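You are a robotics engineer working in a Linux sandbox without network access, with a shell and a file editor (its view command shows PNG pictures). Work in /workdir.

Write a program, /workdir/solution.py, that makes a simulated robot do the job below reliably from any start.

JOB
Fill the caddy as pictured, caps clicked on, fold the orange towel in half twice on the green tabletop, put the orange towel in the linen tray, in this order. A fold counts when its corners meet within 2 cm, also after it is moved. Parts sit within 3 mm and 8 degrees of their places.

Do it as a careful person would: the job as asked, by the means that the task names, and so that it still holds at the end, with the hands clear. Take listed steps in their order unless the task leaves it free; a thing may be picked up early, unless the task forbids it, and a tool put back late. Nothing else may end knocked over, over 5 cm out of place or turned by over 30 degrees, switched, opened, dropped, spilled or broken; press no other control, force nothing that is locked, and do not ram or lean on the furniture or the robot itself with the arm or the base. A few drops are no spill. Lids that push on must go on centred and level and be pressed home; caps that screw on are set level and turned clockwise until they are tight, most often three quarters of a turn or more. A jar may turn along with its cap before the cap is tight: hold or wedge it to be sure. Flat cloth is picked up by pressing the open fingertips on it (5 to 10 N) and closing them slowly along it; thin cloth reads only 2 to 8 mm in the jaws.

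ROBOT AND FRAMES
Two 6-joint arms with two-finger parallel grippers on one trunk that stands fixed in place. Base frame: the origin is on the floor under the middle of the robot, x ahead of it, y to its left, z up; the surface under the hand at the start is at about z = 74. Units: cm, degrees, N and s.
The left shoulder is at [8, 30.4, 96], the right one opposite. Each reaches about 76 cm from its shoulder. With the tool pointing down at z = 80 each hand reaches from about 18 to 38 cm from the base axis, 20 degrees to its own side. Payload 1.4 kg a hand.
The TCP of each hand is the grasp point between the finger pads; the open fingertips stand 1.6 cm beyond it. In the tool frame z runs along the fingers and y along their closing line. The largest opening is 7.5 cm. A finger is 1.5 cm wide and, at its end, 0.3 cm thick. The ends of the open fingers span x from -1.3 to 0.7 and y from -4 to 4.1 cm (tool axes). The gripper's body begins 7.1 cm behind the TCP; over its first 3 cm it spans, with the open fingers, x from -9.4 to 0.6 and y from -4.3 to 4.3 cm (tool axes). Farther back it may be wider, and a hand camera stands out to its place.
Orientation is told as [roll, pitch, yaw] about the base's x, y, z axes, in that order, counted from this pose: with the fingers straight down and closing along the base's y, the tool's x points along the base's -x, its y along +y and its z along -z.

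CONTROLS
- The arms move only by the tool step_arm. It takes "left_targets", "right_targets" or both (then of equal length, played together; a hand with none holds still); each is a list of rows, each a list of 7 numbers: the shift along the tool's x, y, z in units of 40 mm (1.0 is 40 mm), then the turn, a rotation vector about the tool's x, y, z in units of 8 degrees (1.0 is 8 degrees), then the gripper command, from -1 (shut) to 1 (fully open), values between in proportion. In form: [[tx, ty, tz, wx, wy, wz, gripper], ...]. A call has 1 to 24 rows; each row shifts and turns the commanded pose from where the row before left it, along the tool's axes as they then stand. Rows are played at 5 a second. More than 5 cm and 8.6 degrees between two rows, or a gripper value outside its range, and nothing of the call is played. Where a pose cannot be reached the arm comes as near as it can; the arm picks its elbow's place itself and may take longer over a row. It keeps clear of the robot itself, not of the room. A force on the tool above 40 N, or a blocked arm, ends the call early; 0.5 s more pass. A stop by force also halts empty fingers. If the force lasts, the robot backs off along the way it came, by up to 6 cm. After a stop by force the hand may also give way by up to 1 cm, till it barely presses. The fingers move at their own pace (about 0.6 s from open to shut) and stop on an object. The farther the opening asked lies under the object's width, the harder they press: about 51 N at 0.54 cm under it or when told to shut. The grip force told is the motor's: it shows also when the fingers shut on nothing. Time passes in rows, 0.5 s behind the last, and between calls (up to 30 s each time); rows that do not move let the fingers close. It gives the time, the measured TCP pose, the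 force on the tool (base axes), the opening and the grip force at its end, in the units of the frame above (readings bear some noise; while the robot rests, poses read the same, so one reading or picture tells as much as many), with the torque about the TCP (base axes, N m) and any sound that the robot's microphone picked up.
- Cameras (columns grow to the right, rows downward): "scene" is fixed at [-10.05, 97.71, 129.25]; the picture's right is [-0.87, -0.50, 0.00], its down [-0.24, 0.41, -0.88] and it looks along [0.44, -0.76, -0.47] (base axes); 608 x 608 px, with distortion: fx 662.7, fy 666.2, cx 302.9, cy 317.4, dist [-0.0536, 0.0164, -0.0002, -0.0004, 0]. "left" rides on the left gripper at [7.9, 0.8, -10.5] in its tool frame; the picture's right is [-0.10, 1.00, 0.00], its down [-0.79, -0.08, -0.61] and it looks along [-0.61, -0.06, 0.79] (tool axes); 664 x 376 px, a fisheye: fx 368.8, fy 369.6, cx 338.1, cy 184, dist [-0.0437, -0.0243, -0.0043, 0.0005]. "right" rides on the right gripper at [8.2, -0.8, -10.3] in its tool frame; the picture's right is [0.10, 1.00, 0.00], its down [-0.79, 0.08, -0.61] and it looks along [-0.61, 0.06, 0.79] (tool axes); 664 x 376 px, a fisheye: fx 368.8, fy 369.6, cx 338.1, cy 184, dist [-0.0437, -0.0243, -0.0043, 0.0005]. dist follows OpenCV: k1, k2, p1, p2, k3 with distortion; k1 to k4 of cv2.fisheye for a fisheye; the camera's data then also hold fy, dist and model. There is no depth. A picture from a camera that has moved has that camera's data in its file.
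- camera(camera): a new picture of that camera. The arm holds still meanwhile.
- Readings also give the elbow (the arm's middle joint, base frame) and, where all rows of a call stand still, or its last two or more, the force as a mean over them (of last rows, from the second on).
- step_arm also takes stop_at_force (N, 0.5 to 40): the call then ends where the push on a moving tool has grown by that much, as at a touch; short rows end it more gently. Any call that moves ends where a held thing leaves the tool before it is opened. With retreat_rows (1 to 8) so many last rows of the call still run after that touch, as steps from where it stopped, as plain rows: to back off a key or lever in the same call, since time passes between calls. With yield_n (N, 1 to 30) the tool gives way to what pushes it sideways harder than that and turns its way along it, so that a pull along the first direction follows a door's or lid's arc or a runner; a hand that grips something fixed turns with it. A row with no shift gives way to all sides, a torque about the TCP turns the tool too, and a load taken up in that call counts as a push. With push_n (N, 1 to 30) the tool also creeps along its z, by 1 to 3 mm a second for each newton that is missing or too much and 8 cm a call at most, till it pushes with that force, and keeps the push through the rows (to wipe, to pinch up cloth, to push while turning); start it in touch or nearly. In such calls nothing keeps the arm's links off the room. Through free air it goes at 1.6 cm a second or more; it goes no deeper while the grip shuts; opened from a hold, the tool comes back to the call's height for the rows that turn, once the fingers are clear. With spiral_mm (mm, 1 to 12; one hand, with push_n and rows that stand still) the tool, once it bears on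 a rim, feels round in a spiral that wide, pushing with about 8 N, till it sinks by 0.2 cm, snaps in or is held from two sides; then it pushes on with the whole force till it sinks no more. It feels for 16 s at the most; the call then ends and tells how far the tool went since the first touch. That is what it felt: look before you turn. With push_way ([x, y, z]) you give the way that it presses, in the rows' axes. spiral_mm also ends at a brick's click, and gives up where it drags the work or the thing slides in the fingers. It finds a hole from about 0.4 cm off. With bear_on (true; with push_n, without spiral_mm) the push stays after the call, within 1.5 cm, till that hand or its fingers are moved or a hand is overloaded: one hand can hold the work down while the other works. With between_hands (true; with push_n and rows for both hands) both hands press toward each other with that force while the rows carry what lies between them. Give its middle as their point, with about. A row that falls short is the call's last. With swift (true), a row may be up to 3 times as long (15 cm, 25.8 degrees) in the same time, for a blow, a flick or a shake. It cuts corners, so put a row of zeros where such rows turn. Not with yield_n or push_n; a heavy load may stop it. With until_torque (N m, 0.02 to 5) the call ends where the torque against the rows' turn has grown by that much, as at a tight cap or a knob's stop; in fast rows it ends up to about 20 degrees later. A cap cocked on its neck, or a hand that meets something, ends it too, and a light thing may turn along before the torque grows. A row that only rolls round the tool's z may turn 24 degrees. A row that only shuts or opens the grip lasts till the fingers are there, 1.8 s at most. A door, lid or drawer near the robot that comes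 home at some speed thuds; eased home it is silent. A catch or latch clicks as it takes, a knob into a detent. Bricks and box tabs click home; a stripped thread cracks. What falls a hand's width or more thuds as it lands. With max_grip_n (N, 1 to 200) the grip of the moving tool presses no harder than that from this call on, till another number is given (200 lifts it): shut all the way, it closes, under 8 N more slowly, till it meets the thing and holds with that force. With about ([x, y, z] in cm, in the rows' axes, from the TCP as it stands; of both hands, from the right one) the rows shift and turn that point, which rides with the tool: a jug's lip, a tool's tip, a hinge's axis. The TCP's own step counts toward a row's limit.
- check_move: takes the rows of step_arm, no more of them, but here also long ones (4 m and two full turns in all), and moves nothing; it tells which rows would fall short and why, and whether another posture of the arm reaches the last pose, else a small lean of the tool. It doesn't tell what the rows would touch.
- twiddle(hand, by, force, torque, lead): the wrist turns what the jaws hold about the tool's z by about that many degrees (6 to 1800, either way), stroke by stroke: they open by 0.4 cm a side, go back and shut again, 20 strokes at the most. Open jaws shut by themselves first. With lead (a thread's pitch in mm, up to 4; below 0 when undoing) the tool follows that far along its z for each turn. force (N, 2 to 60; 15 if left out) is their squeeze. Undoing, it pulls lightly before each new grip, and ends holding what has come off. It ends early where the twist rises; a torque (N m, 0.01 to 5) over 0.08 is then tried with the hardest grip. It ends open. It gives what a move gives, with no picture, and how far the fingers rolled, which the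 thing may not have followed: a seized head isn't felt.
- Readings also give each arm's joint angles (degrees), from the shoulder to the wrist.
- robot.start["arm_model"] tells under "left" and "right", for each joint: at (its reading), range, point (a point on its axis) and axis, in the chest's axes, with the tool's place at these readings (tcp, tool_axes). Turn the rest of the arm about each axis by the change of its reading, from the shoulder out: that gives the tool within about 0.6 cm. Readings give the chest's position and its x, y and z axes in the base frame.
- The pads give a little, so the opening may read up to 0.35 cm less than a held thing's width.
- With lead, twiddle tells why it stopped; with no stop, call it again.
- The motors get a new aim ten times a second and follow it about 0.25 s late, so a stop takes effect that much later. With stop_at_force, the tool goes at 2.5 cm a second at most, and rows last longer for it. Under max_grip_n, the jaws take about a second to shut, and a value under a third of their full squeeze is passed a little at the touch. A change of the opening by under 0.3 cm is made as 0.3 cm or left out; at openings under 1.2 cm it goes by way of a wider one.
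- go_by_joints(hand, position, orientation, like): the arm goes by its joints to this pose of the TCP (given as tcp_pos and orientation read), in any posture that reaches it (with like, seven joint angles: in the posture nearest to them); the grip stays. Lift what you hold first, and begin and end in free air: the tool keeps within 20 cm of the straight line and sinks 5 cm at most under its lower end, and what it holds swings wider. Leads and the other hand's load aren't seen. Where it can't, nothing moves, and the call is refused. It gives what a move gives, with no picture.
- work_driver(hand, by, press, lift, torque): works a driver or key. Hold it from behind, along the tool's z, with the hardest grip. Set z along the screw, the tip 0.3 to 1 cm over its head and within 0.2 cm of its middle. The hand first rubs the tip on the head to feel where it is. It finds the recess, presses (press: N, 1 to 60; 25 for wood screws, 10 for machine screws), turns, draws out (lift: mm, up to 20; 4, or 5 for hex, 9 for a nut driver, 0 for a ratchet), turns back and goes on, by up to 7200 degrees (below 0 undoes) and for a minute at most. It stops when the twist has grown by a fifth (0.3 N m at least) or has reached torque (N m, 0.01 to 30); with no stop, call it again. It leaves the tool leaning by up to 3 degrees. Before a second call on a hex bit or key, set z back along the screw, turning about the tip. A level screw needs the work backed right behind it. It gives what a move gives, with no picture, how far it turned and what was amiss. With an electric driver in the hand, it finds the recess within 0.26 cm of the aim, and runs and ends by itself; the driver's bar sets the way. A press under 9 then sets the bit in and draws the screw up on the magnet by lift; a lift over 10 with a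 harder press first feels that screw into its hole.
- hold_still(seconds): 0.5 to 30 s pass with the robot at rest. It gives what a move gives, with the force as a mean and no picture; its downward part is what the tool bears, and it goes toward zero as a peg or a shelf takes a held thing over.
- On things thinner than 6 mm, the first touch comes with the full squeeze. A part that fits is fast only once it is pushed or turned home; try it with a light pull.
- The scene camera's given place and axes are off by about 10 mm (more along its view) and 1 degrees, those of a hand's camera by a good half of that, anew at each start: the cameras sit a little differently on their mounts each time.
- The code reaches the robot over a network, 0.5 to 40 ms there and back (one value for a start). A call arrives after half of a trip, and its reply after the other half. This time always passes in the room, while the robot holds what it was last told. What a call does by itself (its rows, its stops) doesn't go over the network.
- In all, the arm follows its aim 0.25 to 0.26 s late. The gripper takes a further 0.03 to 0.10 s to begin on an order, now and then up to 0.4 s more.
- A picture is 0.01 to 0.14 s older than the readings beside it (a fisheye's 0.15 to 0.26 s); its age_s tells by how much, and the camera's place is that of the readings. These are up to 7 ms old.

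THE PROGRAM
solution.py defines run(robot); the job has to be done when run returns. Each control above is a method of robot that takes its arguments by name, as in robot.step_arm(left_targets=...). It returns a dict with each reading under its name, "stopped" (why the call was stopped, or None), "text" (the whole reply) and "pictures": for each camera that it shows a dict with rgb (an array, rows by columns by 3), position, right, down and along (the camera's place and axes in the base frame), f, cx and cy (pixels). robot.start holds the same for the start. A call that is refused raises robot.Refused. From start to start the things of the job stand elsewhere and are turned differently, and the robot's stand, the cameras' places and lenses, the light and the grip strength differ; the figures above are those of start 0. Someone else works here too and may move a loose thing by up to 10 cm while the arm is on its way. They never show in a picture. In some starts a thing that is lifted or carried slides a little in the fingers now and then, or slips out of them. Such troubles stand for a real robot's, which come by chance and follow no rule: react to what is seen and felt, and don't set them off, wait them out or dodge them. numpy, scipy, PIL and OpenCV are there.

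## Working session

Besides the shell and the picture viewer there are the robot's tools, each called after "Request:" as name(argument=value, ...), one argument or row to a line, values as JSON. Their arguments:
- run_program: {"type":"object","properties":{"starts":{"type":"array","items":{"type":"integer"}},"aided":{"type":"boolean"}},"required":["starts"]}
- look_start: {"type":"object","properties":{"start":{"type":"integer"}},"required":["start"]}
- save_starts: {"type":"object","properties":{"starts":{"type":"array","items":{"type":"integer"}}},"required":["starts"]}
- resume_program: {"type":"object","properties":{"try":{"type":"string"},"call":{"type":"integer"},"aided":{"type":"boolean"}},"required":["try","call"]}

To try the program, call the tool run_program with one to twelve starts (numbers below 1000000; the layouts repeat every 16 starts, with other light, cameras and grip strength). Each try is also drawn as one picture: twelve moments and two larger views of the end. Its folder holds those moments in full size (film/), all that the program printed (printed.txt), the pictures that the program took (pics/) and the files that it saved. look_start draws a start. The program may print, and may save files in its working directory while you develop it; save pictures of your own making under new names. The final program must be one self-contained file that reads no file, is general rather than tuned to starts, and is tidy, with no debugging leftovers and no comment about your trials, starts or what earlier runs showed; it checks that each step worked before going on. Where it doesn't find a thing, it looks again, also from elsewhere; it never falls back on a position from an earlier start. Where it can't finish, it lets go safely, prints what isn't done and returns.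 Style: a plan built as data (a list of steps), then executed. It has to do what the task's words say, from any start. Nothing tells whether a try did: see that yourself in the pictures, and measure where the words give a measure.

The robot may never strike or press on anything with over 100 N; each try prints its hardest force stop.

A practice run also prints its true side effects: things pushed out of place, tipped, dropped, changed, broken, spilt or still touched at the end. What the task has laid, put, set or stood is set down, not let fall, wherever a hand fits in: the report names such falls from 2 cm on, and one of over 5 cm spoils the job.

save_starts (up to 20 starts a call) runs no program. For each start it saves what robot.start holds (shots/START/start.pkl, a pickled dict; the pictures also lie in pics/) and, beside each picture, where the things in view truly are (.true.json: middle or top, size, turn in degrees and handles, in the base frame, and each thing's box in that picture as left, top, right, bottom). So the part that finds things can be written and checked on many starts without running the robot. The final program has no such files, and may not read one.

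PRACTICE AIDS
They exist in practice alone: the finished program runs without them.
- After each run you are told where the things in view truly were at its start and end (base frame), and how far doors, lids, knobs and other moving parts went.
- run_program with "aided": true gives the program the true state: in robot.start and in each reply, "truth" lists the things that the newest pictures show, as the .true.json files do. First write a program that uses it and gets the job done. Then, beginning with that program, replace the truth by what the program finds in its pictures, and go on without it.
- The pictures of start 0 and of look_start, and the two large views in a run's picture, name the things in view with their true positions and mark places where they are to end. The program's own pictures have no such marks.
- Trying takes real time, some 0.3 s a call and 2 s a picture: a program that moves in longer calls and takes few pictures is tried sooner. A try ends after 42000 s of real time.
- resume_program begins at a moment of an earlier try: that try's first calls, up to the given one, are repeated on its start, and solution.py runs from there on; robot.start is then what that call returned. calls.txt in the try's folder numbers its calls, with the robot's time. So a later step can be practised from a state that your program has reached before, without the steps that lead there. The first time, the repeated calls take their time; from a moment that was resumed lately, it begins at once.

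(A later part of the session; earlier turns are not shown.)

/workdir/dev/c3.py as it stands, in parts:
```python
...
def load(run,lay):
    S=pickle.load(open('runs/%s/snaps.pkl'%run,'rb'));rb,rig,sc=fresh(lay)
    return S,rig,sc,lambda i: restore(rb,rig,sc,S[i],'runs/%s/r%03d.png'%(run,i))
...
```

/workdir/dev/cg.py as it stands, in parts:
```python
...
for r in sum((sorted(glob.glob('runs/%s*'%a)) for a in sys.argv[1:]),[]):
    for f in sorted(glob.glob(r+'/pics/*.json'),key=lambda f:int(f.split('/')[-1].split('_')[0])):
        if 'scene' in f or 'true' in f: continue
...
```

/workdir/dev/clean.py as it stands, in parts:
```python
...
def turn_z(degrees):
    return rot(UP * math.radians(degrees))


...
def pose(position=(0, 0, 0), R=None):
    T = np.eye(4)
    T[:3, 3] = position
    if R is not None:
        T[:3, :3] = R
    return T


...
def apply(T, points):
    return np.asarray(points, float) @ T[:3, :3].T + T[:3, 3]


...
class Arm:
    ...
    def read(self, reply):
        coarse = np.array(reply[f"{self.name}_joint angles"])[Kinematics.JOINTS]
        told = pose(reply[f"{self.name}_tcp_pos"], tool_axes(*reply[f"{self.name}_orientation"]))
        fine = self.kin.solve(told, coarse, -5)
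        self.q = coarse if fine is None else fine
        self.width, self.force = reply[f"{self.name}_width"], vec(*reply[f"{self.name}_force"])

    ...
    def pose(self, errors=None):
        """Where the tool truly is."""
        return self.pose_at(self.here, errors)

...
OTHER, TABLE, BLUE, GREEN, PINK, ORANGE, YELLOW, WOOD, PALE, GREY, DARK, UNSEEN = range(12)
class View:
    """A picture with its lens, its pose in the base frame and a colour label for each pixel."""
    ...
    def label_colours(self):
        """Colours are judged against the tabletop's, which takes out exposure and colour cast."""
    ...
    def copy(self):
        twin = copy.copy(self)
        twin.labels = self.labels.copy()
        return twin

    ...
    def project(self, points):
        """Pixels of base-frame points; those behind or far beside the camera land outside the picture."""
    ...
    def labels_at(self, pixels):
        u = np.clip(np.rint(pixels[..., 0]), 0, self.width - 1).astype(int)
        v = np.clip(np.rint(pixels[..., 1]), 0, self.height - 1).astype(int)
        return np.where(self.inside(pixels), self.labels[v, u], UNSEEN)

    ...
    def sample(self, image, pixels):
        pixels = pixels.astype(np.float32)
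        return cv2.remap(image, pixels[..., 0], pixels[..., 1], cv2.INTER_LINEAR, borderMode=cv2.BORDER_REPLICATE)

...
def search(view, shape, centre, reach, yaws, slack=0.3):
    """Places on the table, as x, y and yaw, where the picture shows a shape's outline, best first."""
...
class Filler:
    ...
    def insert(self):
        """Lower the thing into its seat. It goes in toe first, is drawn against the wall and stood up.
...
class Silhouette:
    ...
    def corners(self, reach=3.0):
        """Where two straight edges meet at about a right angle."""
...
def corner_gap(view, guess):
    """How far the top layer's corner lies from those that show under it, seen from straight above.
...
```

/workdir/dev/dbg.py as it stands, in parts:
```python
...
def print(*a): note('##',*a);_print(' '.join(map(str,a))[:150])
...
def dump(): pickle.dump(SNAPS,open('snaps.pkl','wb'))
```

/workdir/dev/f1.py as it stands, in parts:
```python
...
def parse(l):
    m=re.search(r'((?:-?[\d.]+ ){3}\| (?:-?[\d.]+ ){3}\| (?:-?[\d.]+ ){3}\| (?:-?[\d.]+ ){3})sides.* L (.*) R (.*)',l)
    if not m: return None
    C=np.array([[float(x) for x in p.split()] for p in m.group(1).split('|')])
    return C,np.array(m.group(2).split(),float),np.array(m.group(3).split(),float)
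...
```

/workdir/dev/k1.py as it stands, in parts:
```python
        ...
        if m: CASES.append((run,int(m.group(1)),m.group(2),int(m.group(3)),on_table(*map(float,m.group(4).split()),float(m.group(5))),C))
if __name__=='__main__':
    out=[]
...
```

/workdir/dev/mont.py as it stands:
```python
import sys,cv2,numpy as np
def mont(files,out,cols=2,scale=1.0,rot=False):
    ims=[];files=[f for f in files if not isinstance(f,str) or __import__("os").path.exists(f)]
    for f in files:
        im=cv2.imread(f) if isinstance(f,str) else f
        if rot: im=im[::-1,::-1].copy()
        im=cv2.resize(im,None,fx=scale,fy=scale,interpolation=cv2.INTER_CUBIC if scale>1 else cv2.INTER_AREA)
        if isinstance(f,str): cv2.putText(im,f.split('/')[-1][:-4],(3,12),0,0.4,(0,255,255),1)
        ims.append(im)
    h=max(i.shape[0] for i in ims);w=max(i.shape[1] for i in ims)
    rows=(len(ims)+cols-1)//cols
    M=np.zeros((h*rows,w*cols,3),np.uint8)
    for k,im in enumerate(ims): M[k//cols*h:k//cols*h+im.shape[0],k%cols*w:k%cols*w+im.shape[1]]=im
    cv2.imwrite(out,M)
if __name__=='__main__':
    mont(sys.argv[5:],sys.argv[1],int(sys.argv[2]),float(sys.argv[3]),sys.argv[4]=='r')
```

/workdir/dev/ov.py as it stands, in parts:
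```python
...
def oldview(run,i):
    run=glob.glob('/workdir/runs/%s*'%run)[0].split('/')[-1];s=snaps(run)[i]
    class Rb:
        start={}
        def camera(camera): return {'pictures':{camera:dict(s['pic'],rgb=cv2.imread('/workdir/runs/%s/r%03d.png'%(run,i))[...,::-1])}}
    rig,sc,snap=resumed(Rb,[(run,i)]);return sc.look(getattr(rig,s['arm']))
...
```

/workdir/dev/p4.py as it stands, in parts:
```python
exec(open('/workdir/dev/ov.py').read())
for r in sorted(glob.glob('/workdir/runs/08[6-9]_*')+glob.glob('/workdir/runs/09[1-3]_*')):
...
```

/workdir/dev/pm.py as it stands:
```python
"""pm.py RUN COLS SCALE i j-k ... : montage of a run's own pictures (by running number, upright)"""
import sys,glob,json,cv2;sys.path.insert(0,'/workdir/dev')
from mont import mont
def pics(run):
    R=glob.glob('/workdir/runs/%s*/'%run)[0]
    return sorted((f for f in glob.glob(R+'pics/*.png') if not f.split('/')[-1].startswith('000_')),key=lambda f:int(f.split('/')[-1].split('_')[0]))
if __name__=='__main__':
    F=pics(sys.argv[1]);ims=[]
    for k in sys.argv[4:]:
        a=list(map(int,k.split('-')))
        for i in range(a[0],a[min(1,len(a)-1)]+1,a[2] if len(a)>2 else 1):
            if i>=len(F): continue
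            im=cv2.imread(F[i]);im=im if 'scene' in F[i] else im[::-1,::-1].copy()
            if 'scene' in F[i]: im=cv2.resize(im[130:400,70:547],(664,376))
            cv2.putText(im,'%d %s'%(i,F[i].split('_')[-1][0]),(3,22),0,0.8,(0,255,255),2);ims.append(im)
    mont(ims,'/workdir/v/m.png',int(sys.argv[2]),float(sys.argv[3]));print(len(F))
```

View /workdir/v/m.png

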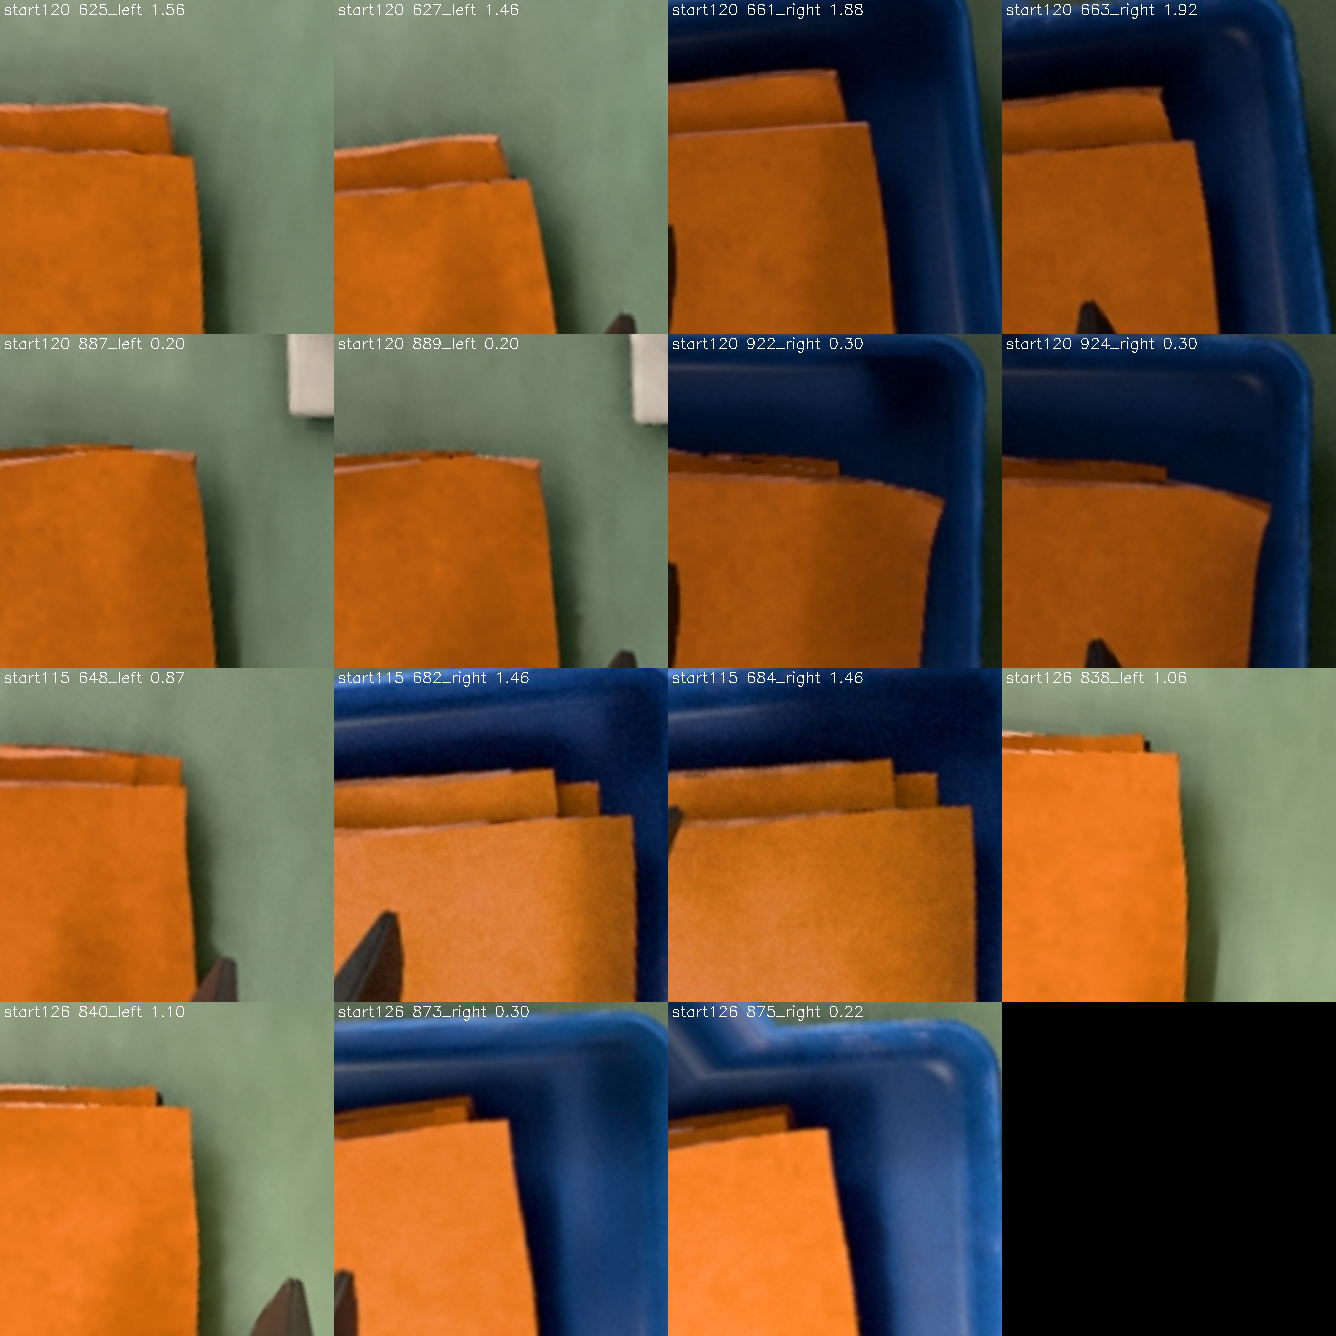

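```bash
cd /workdir && cat > dev/pi.py <<'E'
import sys,json;sys.path.insert(0,'dev')
from pm import pics
F=pics(sys.argv[1]);a,b=map(int,sys.argv[2:4])
for i,f in enumerate(F):
    n=int(f.split('/')[-1].split('_')[0])
    if a<=n<=b:
        try: d=json.load(open(f[:-4]+'.json'));print(i,f.split('/')[-1],d['position'],[round(v,2) for v in d['along']])
        except Exception: print(i,f)
E
python3 dev/pi.py 096_start115 590 652; python3 dev/pi.py 096_start120 835 890; sed -n 1,104p src/70_cloth.py
```

```text
150 592_right.png [19.94, -38.75, 100.05] [0.5, 0.38, -0.78]
151 594_right.png [37.39, -44.15, 88.54] [-0.1, 0.61, -0.78]
152 604_left.png [39.81, 16.74, 92.64] [-0.09, -0.62, -0.78]
153 605_right.png [39.77, -45.96, 92.62] [-0.08, 0.63, -0.77]
154 607_left.png [44.31, 18.27, 89.05] [-0.09, -0.63, -0.77]
155 608_right.png [44.65, -44.55, 89.33] [-0.08, 0.62, -0.78]
156 614_left.png [52.07, 19.15, 93.13] [-0.11, -0.59, -0.8]
157 615_right.png [52.58, -44.62, 94.32] [-0.07, 0.6, -0.8]
158 619_right.png [19.74, -15.09, 109.29] [0.61, 0.11, -0.79]
159 621_right.png [27.42, 7.27, 95.28] [0.61, 0.11, -0.79]
160 623_right.png [27.49, -37.62, 94.8] [0.62, 0.08, -0.78]
161 631_right.png [34.07, -9.55, 102.48] [0.61, 0.11, -0.78]
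162 633_right.png [33.42, -1.85, 97.98] [0.62, 0.11, -0.78]
163 642_right.png [24.16, -3.03, 103.99] [0.59, 0.08, -0.81]
164 644_right.png [27.12, 5.67, 94.88] [0.6, 0.13, -0.79]
165 648_left.png [48.97, 9.45, 96.75] [-0.25, -0.19, -0.95]
166 650_left.png [50.98, 13.16, 96.84] [-0.32, -0.34, -0.88]
202 841_left.png [32.65, 24.56, 92.67] [0.01, -0.64, -0.77]
203 842_right.png [36.82, -36.87, 92.03] [-0.14, 0.63, -0.76]
204 844_left.png [37.01, 27.03, 89.12] [0.02, -0.63, -0.77]
205 845_right.png [41.53, -34.67, 88.89] [-0.15, 0.63, -0.76]
206 850_left.png [47.07, 28.65, 94.12] [0.0, -0.61, -0.79]
207 851_right.png [48.93, -34.07, 93.08] [-0.12, 0.63, -0.77]
208 855_right.png [16.12, -5.98, 109.64] [0.56, 0.02, -0.83]
209 857_right.png [24.75, 13.76, 95.0] [0.58, 0.3, -0.76]
210 860_right.png [24.58, -26.88, 95.09] [0.57, 0.07, -0.82]
211 868_right.png [30.7, -0.24, 102.04] [0.61, 0.09, -0.79]
212 870_right.png [30.04, 6.32, 96.98] [0.66, 0.16, -0.73]
213 878_right.png [17.52, 7.83, 104.65] [0.58, 0.03, -0.81]
214 880_right.png [21.79, -5.54, 104.71] [0.43, 0.37, -0.82]
215 882_right.png [25.24, 13.22, 94.95] [0.58, 0.3, -0.76]
216 887_left.png [45.99, 19.24, 96.82] [-0.06, -0.3, -0.95]
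217 889_left.png [45.92, 19.37, 96.91] [-0.18, -0.23, -0.96]
# ---------------------------------------------------------------- the towel in pictures

CLOTH = 0.5
PACE = 0.15

# A corner of the towel's outline: its point, the ways of its two edges (the cloth lies anticlockwise from
# the first), how far it is from being a sharp meeting of straight edges, and how far from it other cloth lies on top.
Corner = namedtuple("Corner", "point edges flaw clear")


def inward(corner):
    return unit(corner.edges[0] + corner.edges[1])


def line_through(points):
    """The middle, direction and scatter of points that lie along a line."""
    middle = points.mean(axis=0)
    _, spread, axes = np.linalg.svd(points - middle, full_matrices=False)
    return middle, axes[0] * np.sign(axes[0] @ (points[-1] - points[0])), spread[1] / math.sqrt(len(points))


def meeting(a, along_a, b, along_b):
    return a + along_a * cross(b - a, along_b)[2] / (cross(along_a, along_b)[2] or 1e-9)


class Silhouette:
    """The towel's outline in a picture, laid on the table: evenly spaced points, anticlockwise from above."""

    def __init__(self, view, thick=CLOTH):
        self.view = view
        core = cv2.morphologyEx((view.labels == ORANGE).astype(np.uint8), cv2.MORPH_OPEN, np.ones((5, 5), np.uint8))
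        rim = (cv2.dilate(core, np.ones((11, 11), np.uint8)) > 0) & (view.ruddy > 0.27) & (view.labels != UNSEEN)
        self.mask, self.loops = np.zeros(core.shape, np.uint8), []
        for contour in cv2.findContours(rim.astype(np.uint8), cv2.RETR_EXTERNAL, cv2.CHAIN_APPROX_NONE)[0]:
            if cv2.contourArea(contour) > 250:
                self.trace(contour, thick)

    def trace(self, contour, thick):
        view, pixels = self.view, contour[:, 0].astype(float)
        smooth = ndimage.gaussian_filter1d(pixels, 2.0, axis=0, mode="wrap")
        normals = unit(np.roll(smooth, -1, axis=0) - np.roll(smooth, 1, axis=0))[:, ::-1] * (-1, 1)
        pixels = ndimage.gaussian_filter1d(pixels, 0.8, axis=0, mode="wrap") + 0.3 * normals
        foot = view.on_level(pixels, TABLE_Z)
        if np.median(foot[:, 0]) > 85 or np.median(np.abs(foot[:, 1])) > 75:
            return
        cv2.fillPoly(self.mask, [contour], 1)
        beyond = np.array([view.labels_at(pixels + reach * normals) for reach in (3, 6, 9)])
        free = (beyond != UNSEEN).all(axis=0) & view.showing(1 << TABLE | 1 << DARK, beyond).any(axis=0)
        ground = view.on_level(smooth, TABLE_Z)
        out = cross(np.roll(ground, -1, axis=0) - np.roll(ground, 1, axis=0), UP[None])
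        turned_away = np.einsum("ij,ij->i", out, foot - view.eye) > 0
        points = view.on_level(pixels, TABLE_Z + thick * ndimage.uniform_filter1d(turned_away * 1.0, 3, mode="wrap"))
        points[:, 2] = TABLE_Z
        run = np.r_[0, np.cumsum(np.minimum(np.linalg.norm(np.diff(points, axis=0), axis=1), 3.0))]
        even = np.arange(0, run[-1], PACE)
        self.loops.append((np.column_stack([np.interp(even, run, axis) for axis in points.T]), np.interp(even, run, free) > 0.99))

    def border(self):
        """The points at which the towel meets the bare table."""
        return np.vstack([np.zeros((0, 3))] + [points[free] for points, free in self.loops])

    def covers(self, points):
        """For points on the table: 1 where the towel shows, 0 where something else does, nan where nothing does."""
        pixels = self.view.project(points)
        shown = self.view.sample(self.mask, pixels.reshape(1, -1, 2)).reshape(pixels.shape[:-1])
        return np.where(self.view.labels_at(pixels) == UNSEEN, np.nan, shown)

    def seams(self):
        """The points at which an edge of the cloth lies on other cloth. It shows as a thin dark line."""
        light = np.log(cv2.GaussianBlur(self.view.rgb[..., :2].sum(axis=2), (0, 0), 1.0) + 8)
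        dark = cv2.morphologyEx(light, cv2.MORPH_BLACKHAT, cv2.getStructuringElement(cv2.MORPH_ELLIPSE, (11, 11))) > 0.07
        inner = cv2.erode(self.mask * (self.view.labels == ORANGE), np.ones((9, 9), np.uint8))
        lines, _ = ndimage.label(dark * inner)
        rows, columns = np.nonzero((lines > 0) & (np.bincount(lines.ravel())[lines] > 40))
        points, border = self.view.on_level(np.c_[columns, rows][::4], TABLE_Z + CLOTH), self.border()
        return points[cdist(points, border).min(axis=1, initial=99) > 1.2]

    def corners(self, reach=3.0):
        """Where two straight edges meet at about a right angle."""
        found, far, seams = [], round(reach / PACE), self.seams()
        for points, free in self.loops:
            if len(points) < 4 * far:
                continue
            ahead, behind = (unit(np.roll(points, -k, axis=0) - points) for k in (far // 2, -far // 2))
            bend = np.degrees(np.arctan2(cross(ahead, behind)[:, 2], np.einsum("ij,ij->i", ahead, behind))) % 360
            for i in np.flatnonzero((bend == ndimage.minimum_filter1d(bend, far, mode="wrap")) & (bend < 135)):
                sides = [np.arange(i + 3 * way, i + far * way, way) % len(points) for way in (1, -1)]
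                sides = [side[:np.argmin(np.r_[free[side], False])] for side in sides]
                if min(map(len, sides)) > 0.45 * far and free[i]:
                    (a, first, rough_a), (b, second, rough_b) = (line_through(points[side]) for side in sides)
                    point, angle = meeting(a, first, b, second), (bearing(second) - bearing(first)) % 360
                    blunt = np.linalg.norm(points[np.arange(i - 4, i + 5) % len(points)] - point, axis=1).min()
                    flaw = blunt + 4 * (rough_a + rough_b) + abs(angle - 90) / 60
                    found.append(Corner(point, np.array([first, second]), flaw, cdist([point], seams).min(initial=99)))
        return found

    def corner_near(self, point, within, flaw, fits=lambda corner: True):
        """The plainest corner near a point, or None."""
        corners = self.corners()
        note("corners", self.view.arm.name, point[:2], [(c.point[:2].round(1).tolist(), round(float(c.flaw), 2), round(bearing(inward(c))), round(c.clear)) for c in corners if c.flaw < 1.5 and norm(c.point - level(point)) < within + 4])
        corners = [c for c in corners if c.flaw < flaw and norm(c.point - level(point)) < within and fits(c)]
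        return min(corners, key=lambda c: c.flaw + 0.3 * norm(c.point - level(point)) / within, default=None)
```

```bash
cd /workdir && python3 dev/pm.py 096_start115 3 0.9 155 157 160 161 162 164 && cp v/m.png v/m1.png && python3 dev/pm.py 096_start120 3 0.9 205 207 210 211 212 215
```

```text
183
239
```

View /workdir/v/m1.png

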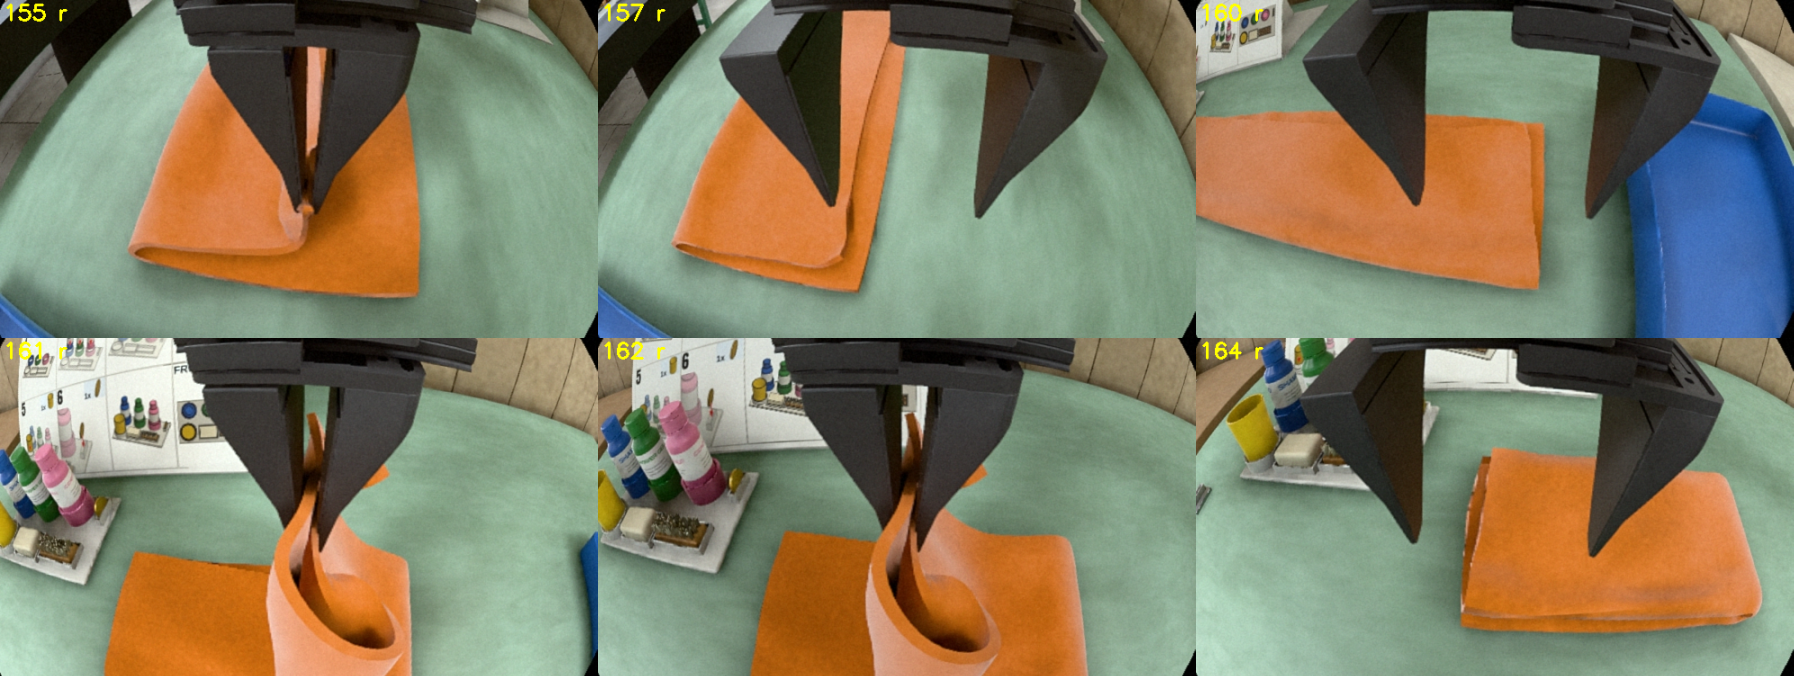

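View /workdir/v/m.png

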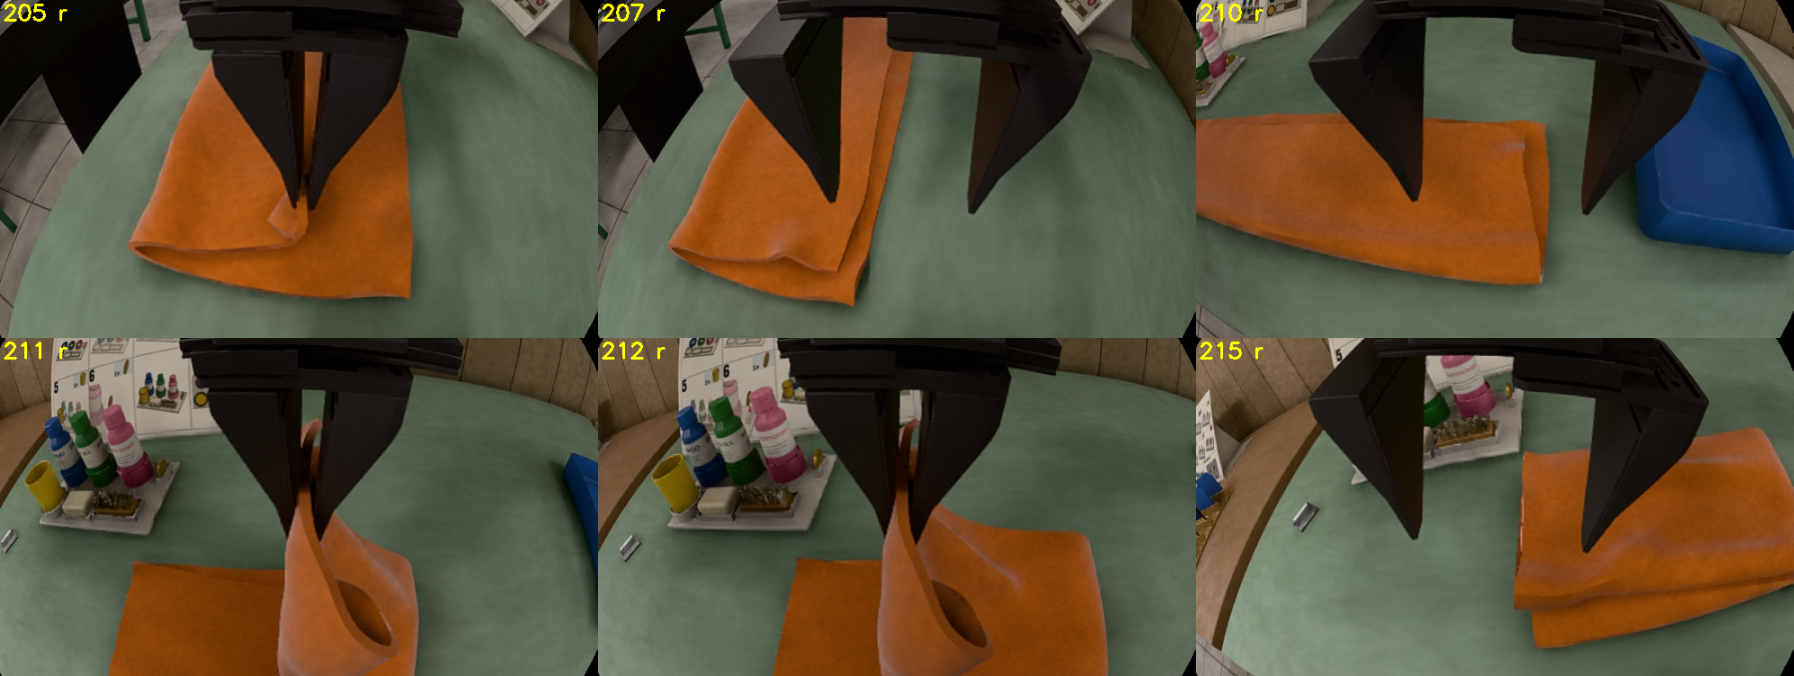

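```bash
cd /workdir && cat dev/f1.py | head -12; grep -n "stack\|patted\|in tray" runs/092_start81/log.txt | cut -c1-260 | head -20; ls runs | tail -60 | tr '\n' ' '; grep -l "stack" runs/*/log.txt | tr '\n' ' '
```

```text
import glob,re,sys,numpy as np
def parse(l):
    m=re.search(r'((?:-?[\d.]+ ){3}\| (?:-?[\d.]+ ){3}\| (?:-?[\d.]+ ){3}\| (?:-?[\d.]+ ){3})sides.* L (.*) R (.*)',l)
    if not m: return None
    C=np.array([[float(x) for x in p.split()] for p in m.group(1).split('|')])
    return C,np.array(m.group(2).split(),float),np.array(m.group(3).split(),float)
for f in sorted(glob.glob('runs/0[6-9]*/log.txt')+glob.glob('runs/[1-9]*/log.txt')):
    L=open(f).read().splitlines();there=None;pin={}
    for l in L:
        m=re.search(r'pinched (left|right) .*\] (-?\d+) (-?\d+) ([\d.]+)',l)
        if m: pin[m.group(1)]=float(m.group(4))
        if re.search(r'\] there ',l): there=parse(l)
238:  [203 c887] s42 patted MAX 1.3 39.6 19.8 74.3 | 39.6 20.1 76.4 | 39.1 21.0 75.5 | 39.0 20.9 75.0 sides 2.1 1.4 0.5 1.4 open 0.27 L 30.3 44.0 97.6 7.46 R 39.7 18.7 78.9 0.0
241:  [205 c901] stack left 4 [40.76 21.97] 19.7 [  0.    10.   -70.25]
242:  [206 c903] stack left 8 [40.76 21.97] 19.7 [  0.     0.   -70.25]
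243:  [207 c905] stack left 0 [40.76 21.97] 19.7 [  0.    22.   -70.25]
254:  [212 c922] s43 in tray MAX 1.5 52.2 -10.6 74.8 | 52.4 -11.1 77.0 | 51.3 -10.1 76.0 | 51.5 -10.3 75.4 sides 2.3 1.8 0.7 1.0 open 0.26 L 30.2 44.0 97.6 7.46 R 55.9 -34.4 78.9 5.5
257:  [214 c936] stack right 4 [54.76 -9.57] 22.3 [  0.    20.   -97.67]
258:  [215 c938] stack right 8 [54.76 -9.57] 22.3 [  0.   -20.   -17.67]
259:  [216 c940] stack right 0 [54.76 -9.57] 22.3 [  0.    22.   -82.67]
373:  [278 c1268] s64 patted MAX 1.7 45.8 21.2 75.5 | 44.4 21.6 74.9 | 44.9 20.4 74.3 | 45.9 20.9 76.2 sides 1.6 1.4 2.2 0.8 open 0.27 L 30.1 44.2 97.5 7.47 R 44.4 20.1 79.6 0.0
523:  [368 c1775] s100 patted MAX 1.1 43.8 21.1 74.3 | 43.6 21.1 77.0 | 43.8 22.2 75.6 | 43.5 21.8 75.1 sides 2.7 1.8 0.7 1.1 open 0.27 L 30.2 44.1 97.4 7.5 R 42.8 20.0 79.2 0.0
526:  [370 c1789] stack left 4 [44.93 22.65] -0.6 [  0.    10.   -90.62]
527:  [371 c1791] stack left 8 [44.93 22.65] -0.6 [  0.     0.   -90.62]
528:  [372 c1793] stack left 0 [44.93 22.65] -0.6 [  0.    22.   -90.62]
538:  [376 c1808] s101 in tray MAX 1.4 43.5 -11.8 74.7 | 43.3 -12.8 77.6 | 43.3 -11.4 76.2 | 43.0 -11.6 75.6 sides 3.1 2.0 0.7 1.0 open 0.26 L 30.2 44.2 97.5 7.5 R 37.4 -34.8 79.7 5.54
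541:  [378 c1822] stack right 4 [ 46.26 -11.64] -1.1 [  0.   10.  -91.1]
542:  [379 c1824] stack right 8 [ 46.26 -11.64] -1.1 [  0.    0.  -91.1]
543:  [380 c1826] stack right 0 [ 46.26 -11.64] -1.1 [  0.   22.  -91.1]
074_start50 075_start50 076_start50 077_start50 078_start50 079_start50 080_start50 081_start64 081_start70 082_start50 083_start64 084_start64 085_start50 086_start65 086_start67 087_start68 087_start74 088_start72 088_start75 089_start73 089_start76 089_start78 089_start79 090_start69 090_start71 090_start77 090_start92 091_start108 091_start85 091_start87 091_start88 092_start80 092_start81 092_start82 092_start83 092_start86 092_start90 093_start84 093_start89 093_start91 093_start93 093_start94 093_start95 094_start101 094_start105 094_start111 094_start99 095_start112 095_start113 095_start114 095_start116 095_start118 096_start115 096_start119 096_start120 096_start122 096_start123 096_start124 096_start125 096_start126 runs/092_start81/log.txt runs/092_start82/log.txt runs/092_start83/log.txt runs/092_start86/log.txt runs/092_start90/log.txt runs/093_start84/log.txt runs/093_start89/log.txt runs/093_start91/log.txt runs/093_start93/log.txt runs/093_start94/log.txt runs/093_start95/log.txt 
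```

```bash
cd /workdir && cat dev/dbg.py dev/res.py dev/tdbg.py dev/ov.py | cut -c1-260
```

```text
import time,pickle
np.set_printoptions(suppress=True,linewidth=250,precision=2)
NAMES={'caddy':'shower caddy','blue bottle':'shampoo bottle','green bottle':'shower gel bottle','pink bottle':'conditioner bottle','mug':'tooth mug','blue cap':'blue bottle cap','green cap':'green bottle cap','pink cap':'pink bottle cap','soap':'guest soap','b
TRUTH={};SNAPS=[];KEYS=set()
_print=print;LOG=open('log.txt','w')
def note(*a): _print('  [%d]'%(len(SNAPS)-1),*a,file=LOG,flush=True)
def print(*a): note('##',*a);_print(' '.join(map(str,a))[:150])
def snapshot(sc):
    return dict(bare=np.packbits(sc.bare),cloth=sc.cloth.astype(np.float16),mean=sc.mean.copy(),cov=sc.cov.copy(),arms={a.name:{k:copy.deepcopy(v) for k,v in vars(a).items() if k not in('errors','index','kin')} for a in sc.rig.arms},
        things={n:(t.holder.name if t.holder else None,t.offset,t.placed,t.seated) for n,t in sc.things.items()})
_look=Scene.look
def _look2(self,arm):
    rb=self.rig.robot;snap=snapshot(self);snap['arm']=arm.name
    class P:
        def camera(s,camera):
            p=rb.camera(camera=camera);snap['truth']=p.get('truth',[]);snap['pic']={k:v for k,v in p['pictures'][camera].items() if k!='rgb'};return p
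    self.rig.robot=P()
    try: v=_look(self,arm)
    finally: self.rig.robot=rb
    for t in snap['truth']: TRUTH[t['name']]=t
    v.number=len(SNAPS);SNAPS.append(snap);cv2.imwrite('r%03d.png'%v.number,v.rgb[...,::-1].astype(np.uint8));return v
Scene.look=_look2
_update=Scene.update
def _update2(self,view,wanted=None):
    seen=_update(self,view,wanted)
    im=np.ascontiguousarray(view.rgb[...,::-1].astype(np.uint8))
    for t in self.things.values():
        if t.found:
            for x in outline(view,t.shape,t.pose(),self.around(view,t))[1]: cv2.circle(im,tuple(np.rint(x*16).astype(int)),10,(0,0,255) if t in seen else (255,255,0),-1,cv2.LINE_AA,4)
    cv2.imwrite('o%03d.jpg'%view.number,im[::-1,::-1])
    return seen
Scene.update=_update2
_take=Rig.take
def _take2(self,reply):
    new=[k for k in reply if not k.startswith(('left','right','chest')) and k not in('stopped','text','t','pictures','truth','stops so far')]
    if new: note('REPLY t',reply.get('t'),{k:reply[k] for k in new})
    _take(self,reply)
Rig.take=_take2
def tru(n): return np.array(TRUTH[NAMES[n]]['centre']) if NAMES[n] in TRUTH else np.zeros(3)
def dump(): pickle.dump(SNAPS,open('snaps.pkl','wb'))
def resumed(robot,runs):
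    class F: start=pickle.load(open('/workdir/shots/0/start.pkl','rb'))
    rig=Rig(F);sc=Scene(rig);rig.robot=robot
    name,pic=next(iter((robot.start.get('pictures') or {0:{'position':0}}).items()))
    allsn=[(norm(vec(*s['pic']['position'])-pic['position']),run,i,s) for run,i in runs for s in [pickle.load(open('/workdir/runs/%s/snaps.pkl'%run,'rb'))[i]]]
    d,run,i,snap=min(allsn,key=lambda e:e[0]);note('resumed',run,i,d)
    n=len(snap['mean']);sc.mean[:n]=snap['mean'];sc.cov[:n,:n]=snap['cov']
    for a in rig.arms: vars(a).update(copy.deepcopy(snap['arms'][a.name]))
    for n,(h,o,pl,se) in snap['things'].items():
        t=sc.things[n];t.holder=None if h is None else sc.things.get(h) or getattr(rig,h);t.offset=o;t.placed=pl;t.seated=se
    if 'bare' in snap: sc.bare=np.unpackbits(snap['bare'])[:sc.bare.size].reshape(sc.bare.shape)>0
    if 'cloth' in snap: sc.cloth=snap['cloth'].astype(float)
    return rig,sc,snap
TDBG={'n':0,'k':0,'obj':None}
class Counted:
    def __init__(s,robot): s.r=robot
    def __getattr__(s,name):
        f=getattr(s.r,name)
        if name in('start','Refused'): return f
        def g(**k):
            TDBG['n']+=1;r=f(**k)
            for t in r.get('truth') or []: TRUTH[t['name']]=t
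            return r
        return g
_snapshot=snapshot
def snapshot(sc):
    d=_snapshot(sc);d['call']=TDBG['n']+1;o=TDBG['obj']
    if o is not None:
        d['state']={k:copy.deepcopy({a.name:x and tuple(x) for a,x in v.items()} if k=='taken' else v) for k,v in vars(o).items() if k not in('rig','scene','hands','left','right','arms','poor_folds')}
    return d
def note(*a): _print('  [%d c%d]'%(len(SNAPS)-1,SNAPS[-1]['call'] if SNAPS else 0),*a,file=LOG,flush=True)
def truec(): return np.array(TRUTH['orange towel']['own_corners'])
def tell(label=''):
    t=TRUTH.get('orange towel');rig=TDBG['rig'];f=lambda v:' '.join('%.1f'%x for x in v)
    hands=['L',f(tip_of(rig.left)),rig.left.width,'R',f(tip_of(rig.right)),rig.right.width]
    if t is None: return note(label,*hands)
    C=truec();note(label,' | '.join(map(f,C)),'sides',f(np.linalg.norm(C-np.roll(C,-1,0),axis=1)),'open',t['lies_open'],*hands)
def shot(label=''):
    r=TDBG['rig'].robot.camera(camera='scene');cv2.imwrite('s%03d.png'%TDBG['k'],np.asarray(r['pictures']['scene']['rgb'])[...,::-1]);tell('s%d %s'%(TDBG['k'],label));TDBG['k']+=1
def begin(robot,runs=()):
    """a fresh rig, or the state of the snapshot that the try is resumed from"""
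    if len(robot.start.get('pictures') or ())>1:
        rig=Rig(Counted(robot));TDBG['rig']=rig;return rig,Scene(rig),None
    if not robot.start.get('pictures'):
        rig,sc,snap=resumed(robot,[RESUME[:2]]);rig.robot=Counted(robot);TDBG['rig']=rig;TDBG['n']=RESUME[2]
        for a in rig.arms: a.read(robot.start);a.restart(a.q);a.adrift=True;a.opening=a.width
        for a in rig.arms: rig.rise(a,a.pose()[2,3]+3)
        for t in snap['truth']: TRUTH[t['name']]=t
        return rig,sc,snap
    name,pic=next(iter(robot.start['pictures'].items()))
    def unlike(run,i): return np.abs(cv2.imread('/workdir/runs/%s/r%03d.png'%(run,i))[...,::-1].astype(float)-pic['rgb']).mean()
    close=[(run,i) for run in runs for i,s in enumerate(pickle.load(open('/workdir/runs/%s/snaps.pkl'%run,'rb'))) if norm(vec(*s['pic']['position'])-pic['position'])<0.3]
    rig,sc,snap=resumed(robot,[min(close,key=lambda e:unlike(*e))]);rig.robot=Counted(robot);TDBG['rig']=rig;TDBG['n']=snap.get('call',0)
    for t in snap['truth']: TRUTH[t['name']]=t
    return rig,sc,snap
def adopt(obj,snap):
    TDBG['obj']=obj
    for k,v in (snap or {}).get('state',{}).items(): setattr(obj,k,{getattr(obj.rig,a):x and Corner(*x) for a,x in v.items()} if k=='taken' else v)
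    return obj
"""offline views from a run's snapshots"""
import glob,pickle,sys,os,re,functools
sys.path.insert(0,'/workdir/dev')
from mont import mont
for f in sorted(glob.glob('/workdir/src/*.py')): exec(open(f).read())
def note(*a): pass
np.set_printoptions(suppress=True,linewidth=200,precision=2)
exec(open('/workdir/dev/res.py').read().replace("pickle.load(open('/workdir/runs/%s/snaps.pkl'%run,'rb'))","snaps(run)"))
@functools.cache
def snaps(run): return pickle.load(open('/workdir/runs/%s/snaps.pkl'%run,'rb'))
def oldview(run,i):
    run=glob.glob('/workdir/runs/%s*'%run)[0].split('/')[-1];s=snaps(run)[i]
    class Rb:
        start={}
        def camera(camera): return {'pictures':{camera:dict(s['pic'],rgb=cv2.imread('/workdir/runs/%s/r%03d.png'%(run,i))[...,::-1])}}
    rig,sc,snap=resumed(Rb,[(run,i)]);return sc.look(getattr(rig,s['arm']))
def world(run,i):
    s=snaps(run)[i]
    class Rb:
        start={}
        def camera(camera): return {'pictures':{camera:dict(s['pic'],rgb=cv2.imread('/workdir/runs/%s/r%03d.png'%(run,i))[...,::-1])}}
    return resumed(Rb,[(run,i)])
def stepsnap(run,name):
    return [int(re.search(r'\[(\d+)',l).group(1)) for l in open('/workdir/runs/%s/log.txt'%run) if 'STEP '+name in l]
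FULL=[r for r in ['072_start45','073_start50','073_start55','081_start64','081_start70','086_start65','086_start67','087_start68','087_start74','088_start72','088_start75','089_start73','089_start76','089_start78','089_start79','091_start85','091_start87','091
```

```bash
cd /workdir && cat > dev/cd.py <<'E'
"""dataset of corner views -> v/corners.pkl : (name, view, guess, true offsets or None)"""
exec(open('/workdir/dev/ov.py').read().split('FULL=')[0])
import json
from scipy.spatial.distance import pdist
exec(open('dev/f1.py').read().split('for f in')[0])
END={105:1.49,111:1.58,99:2.01,101:1.46,112:1.5,113:1.25,114:1.22,116:1.36,118:1.62,119:1.78,120:3.45,122:1.52,123:1.65,124:1.3,125:1.62,126:1.41,115:2.84}
out=[]
def keep(v): return dict(rgb=v.rgb.astype(np.uint8),labels=v.labels,pose=v.pose,focal=v.focal,centre=v.centre,dist=v.dist)
for f in sorted(glob.glob('runs/09[23]*/log.txt')):
    run=f.split('/')[1]
    for l in open(f):
        p=parse(l)
        if p: C=p[0]
        m=re.search(r'\[(\d+) c\d+\] stack (\w+) (\d) \[(.*?)\] (-?[\d.]+)',l)
        if m and m.group(3)=='0':
            v=oldview(run,int(m.group(1)));g=pose((*map(float,m.group(4).split()),75.6 if m.group(2)=='left' else 76),turn_z(float(m.group(5))))
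            out.append((run[9:]+' '+m.group(1)+m.group(2)[0],keep(v),g,round(pdist(C[:,:2]).max(),2)))
for r in sorted(glob.glob('runs/09[4-9]*')+glob.glob('runs/1*')):
    if os.path.exists(r+'/log.txt'): continue
    mine=[]
    for f in sorted(glob.glob(r+'/pics/*.json'),key=lambda f:int(f.split('/')[-1].split('_')[0])):
        if 'scene' in f or 'true' in f: continue
        d=json.load(open(f))
        if not(95.9<d['position'][2]<98.5 and d['along'][2]<-0.87): continue
        d['rgb']=cv2.imread(f[:-5]+'.png')[...,::-1];v=View(d)
        c=v.eye-np.array([0,0,21.5]);g=np.arange(-9,4,0.1);x,y=np.meshgrid(g,g);P=c+np.stack([x,y,0*x],-1)
        m=(v.labels_at(v.project(P))==ORANGE)
        if not 0.2<m.mean()<0.7 or m[-8:,-8:].any(): continue
        gy,gx=np.gradient(ndimage.gaussian_filter(m*1.0,3));w=(np.hypot(x,y)<5)*(v.labels_at(v.project(P))!=UNSEEN)
        a=np.degrees(np.angle((w*(gx+1j*gy)**4).sum()))/4
        mine.append([r.split('start')[1]+' '+f.split('/')[-1][:-5].replace('_right','r').replace('_left','l'),keep(v),pose(c,turn_z(a))@pose((0.5,0.5,0)),None])
    for e in mine[-2:]: e[3]=END.get(int(r.split('start')[1]))
    out+=mine
pickle.dump(out,open('v/corners.pkl','wb'));print(len(out))
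E
python3 dev/cd.py
cat > dev/cv.py <<'E'
exec(open('/workdir/dev/ov.py').read().split('FULL=')[0])
def mk(d):
    v=View.__new__(View);v.rgb=d['rgb'].astype(np.float32);v.height,v.width=v.rgb.shape[:2];v.fisheye=True
    for k in('pose','focal','centre','dist'): setattr(v,k,d[k])
    v.label_colours();v.labels=d['labels'];return v
DATA=[(n,mk(d),g,t) for n,d,g,t in pickle.load(open('/workdir/v/corners.pkl','rb'))]
X0,X1,Y0,Y1,RES=-5,3,-3.5,3,0.033
def tile(v,G,text,pts=()):
    x,y=np.meshgrid(np.arange(X0,X1,RES),np.arange(Y0,Y1,RES)[::-1]);im=v.sample(v.rgb,v.project(apply(G,np.stack([x,y,0*x],-1)))).astype(np.uint8)[...,::-1].copy()
    for p in pts: cv2.circle(im,(int((p[0]-X0)/RES),int((Y1-p[1])/RES)),4,(255,255,0),1,cv2.LINE_AA)
    cv2.putText(im,text,(3,im.shape[0]-6),0,0.45,(255,255,255),1,cv2.LINE_AA);return im
def sheet(tiles,name='/workdir/v/m.png',cols=8):
    tiles=list(tiles)
    while len(tiles)%cols: tiles.append(0*tiles[0])
    cv2.imwrite(name,np.vstack([np.hstack(tiles[i:i+cols]) for i in range(0,len(tiles),cols)]))
if __name__=='__main__':
    T=[tile(v,g,'%d: %s %.1f T%s'%(i,n,corner_gap(v,g),t)) for i,(n,v,g,t) in enumerate(DATA)]
    sheet(T[:56]);sheet(T[56:],'/workdir/v/m1.png')
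E
python3 dev/cv.py
```

```text
113
```

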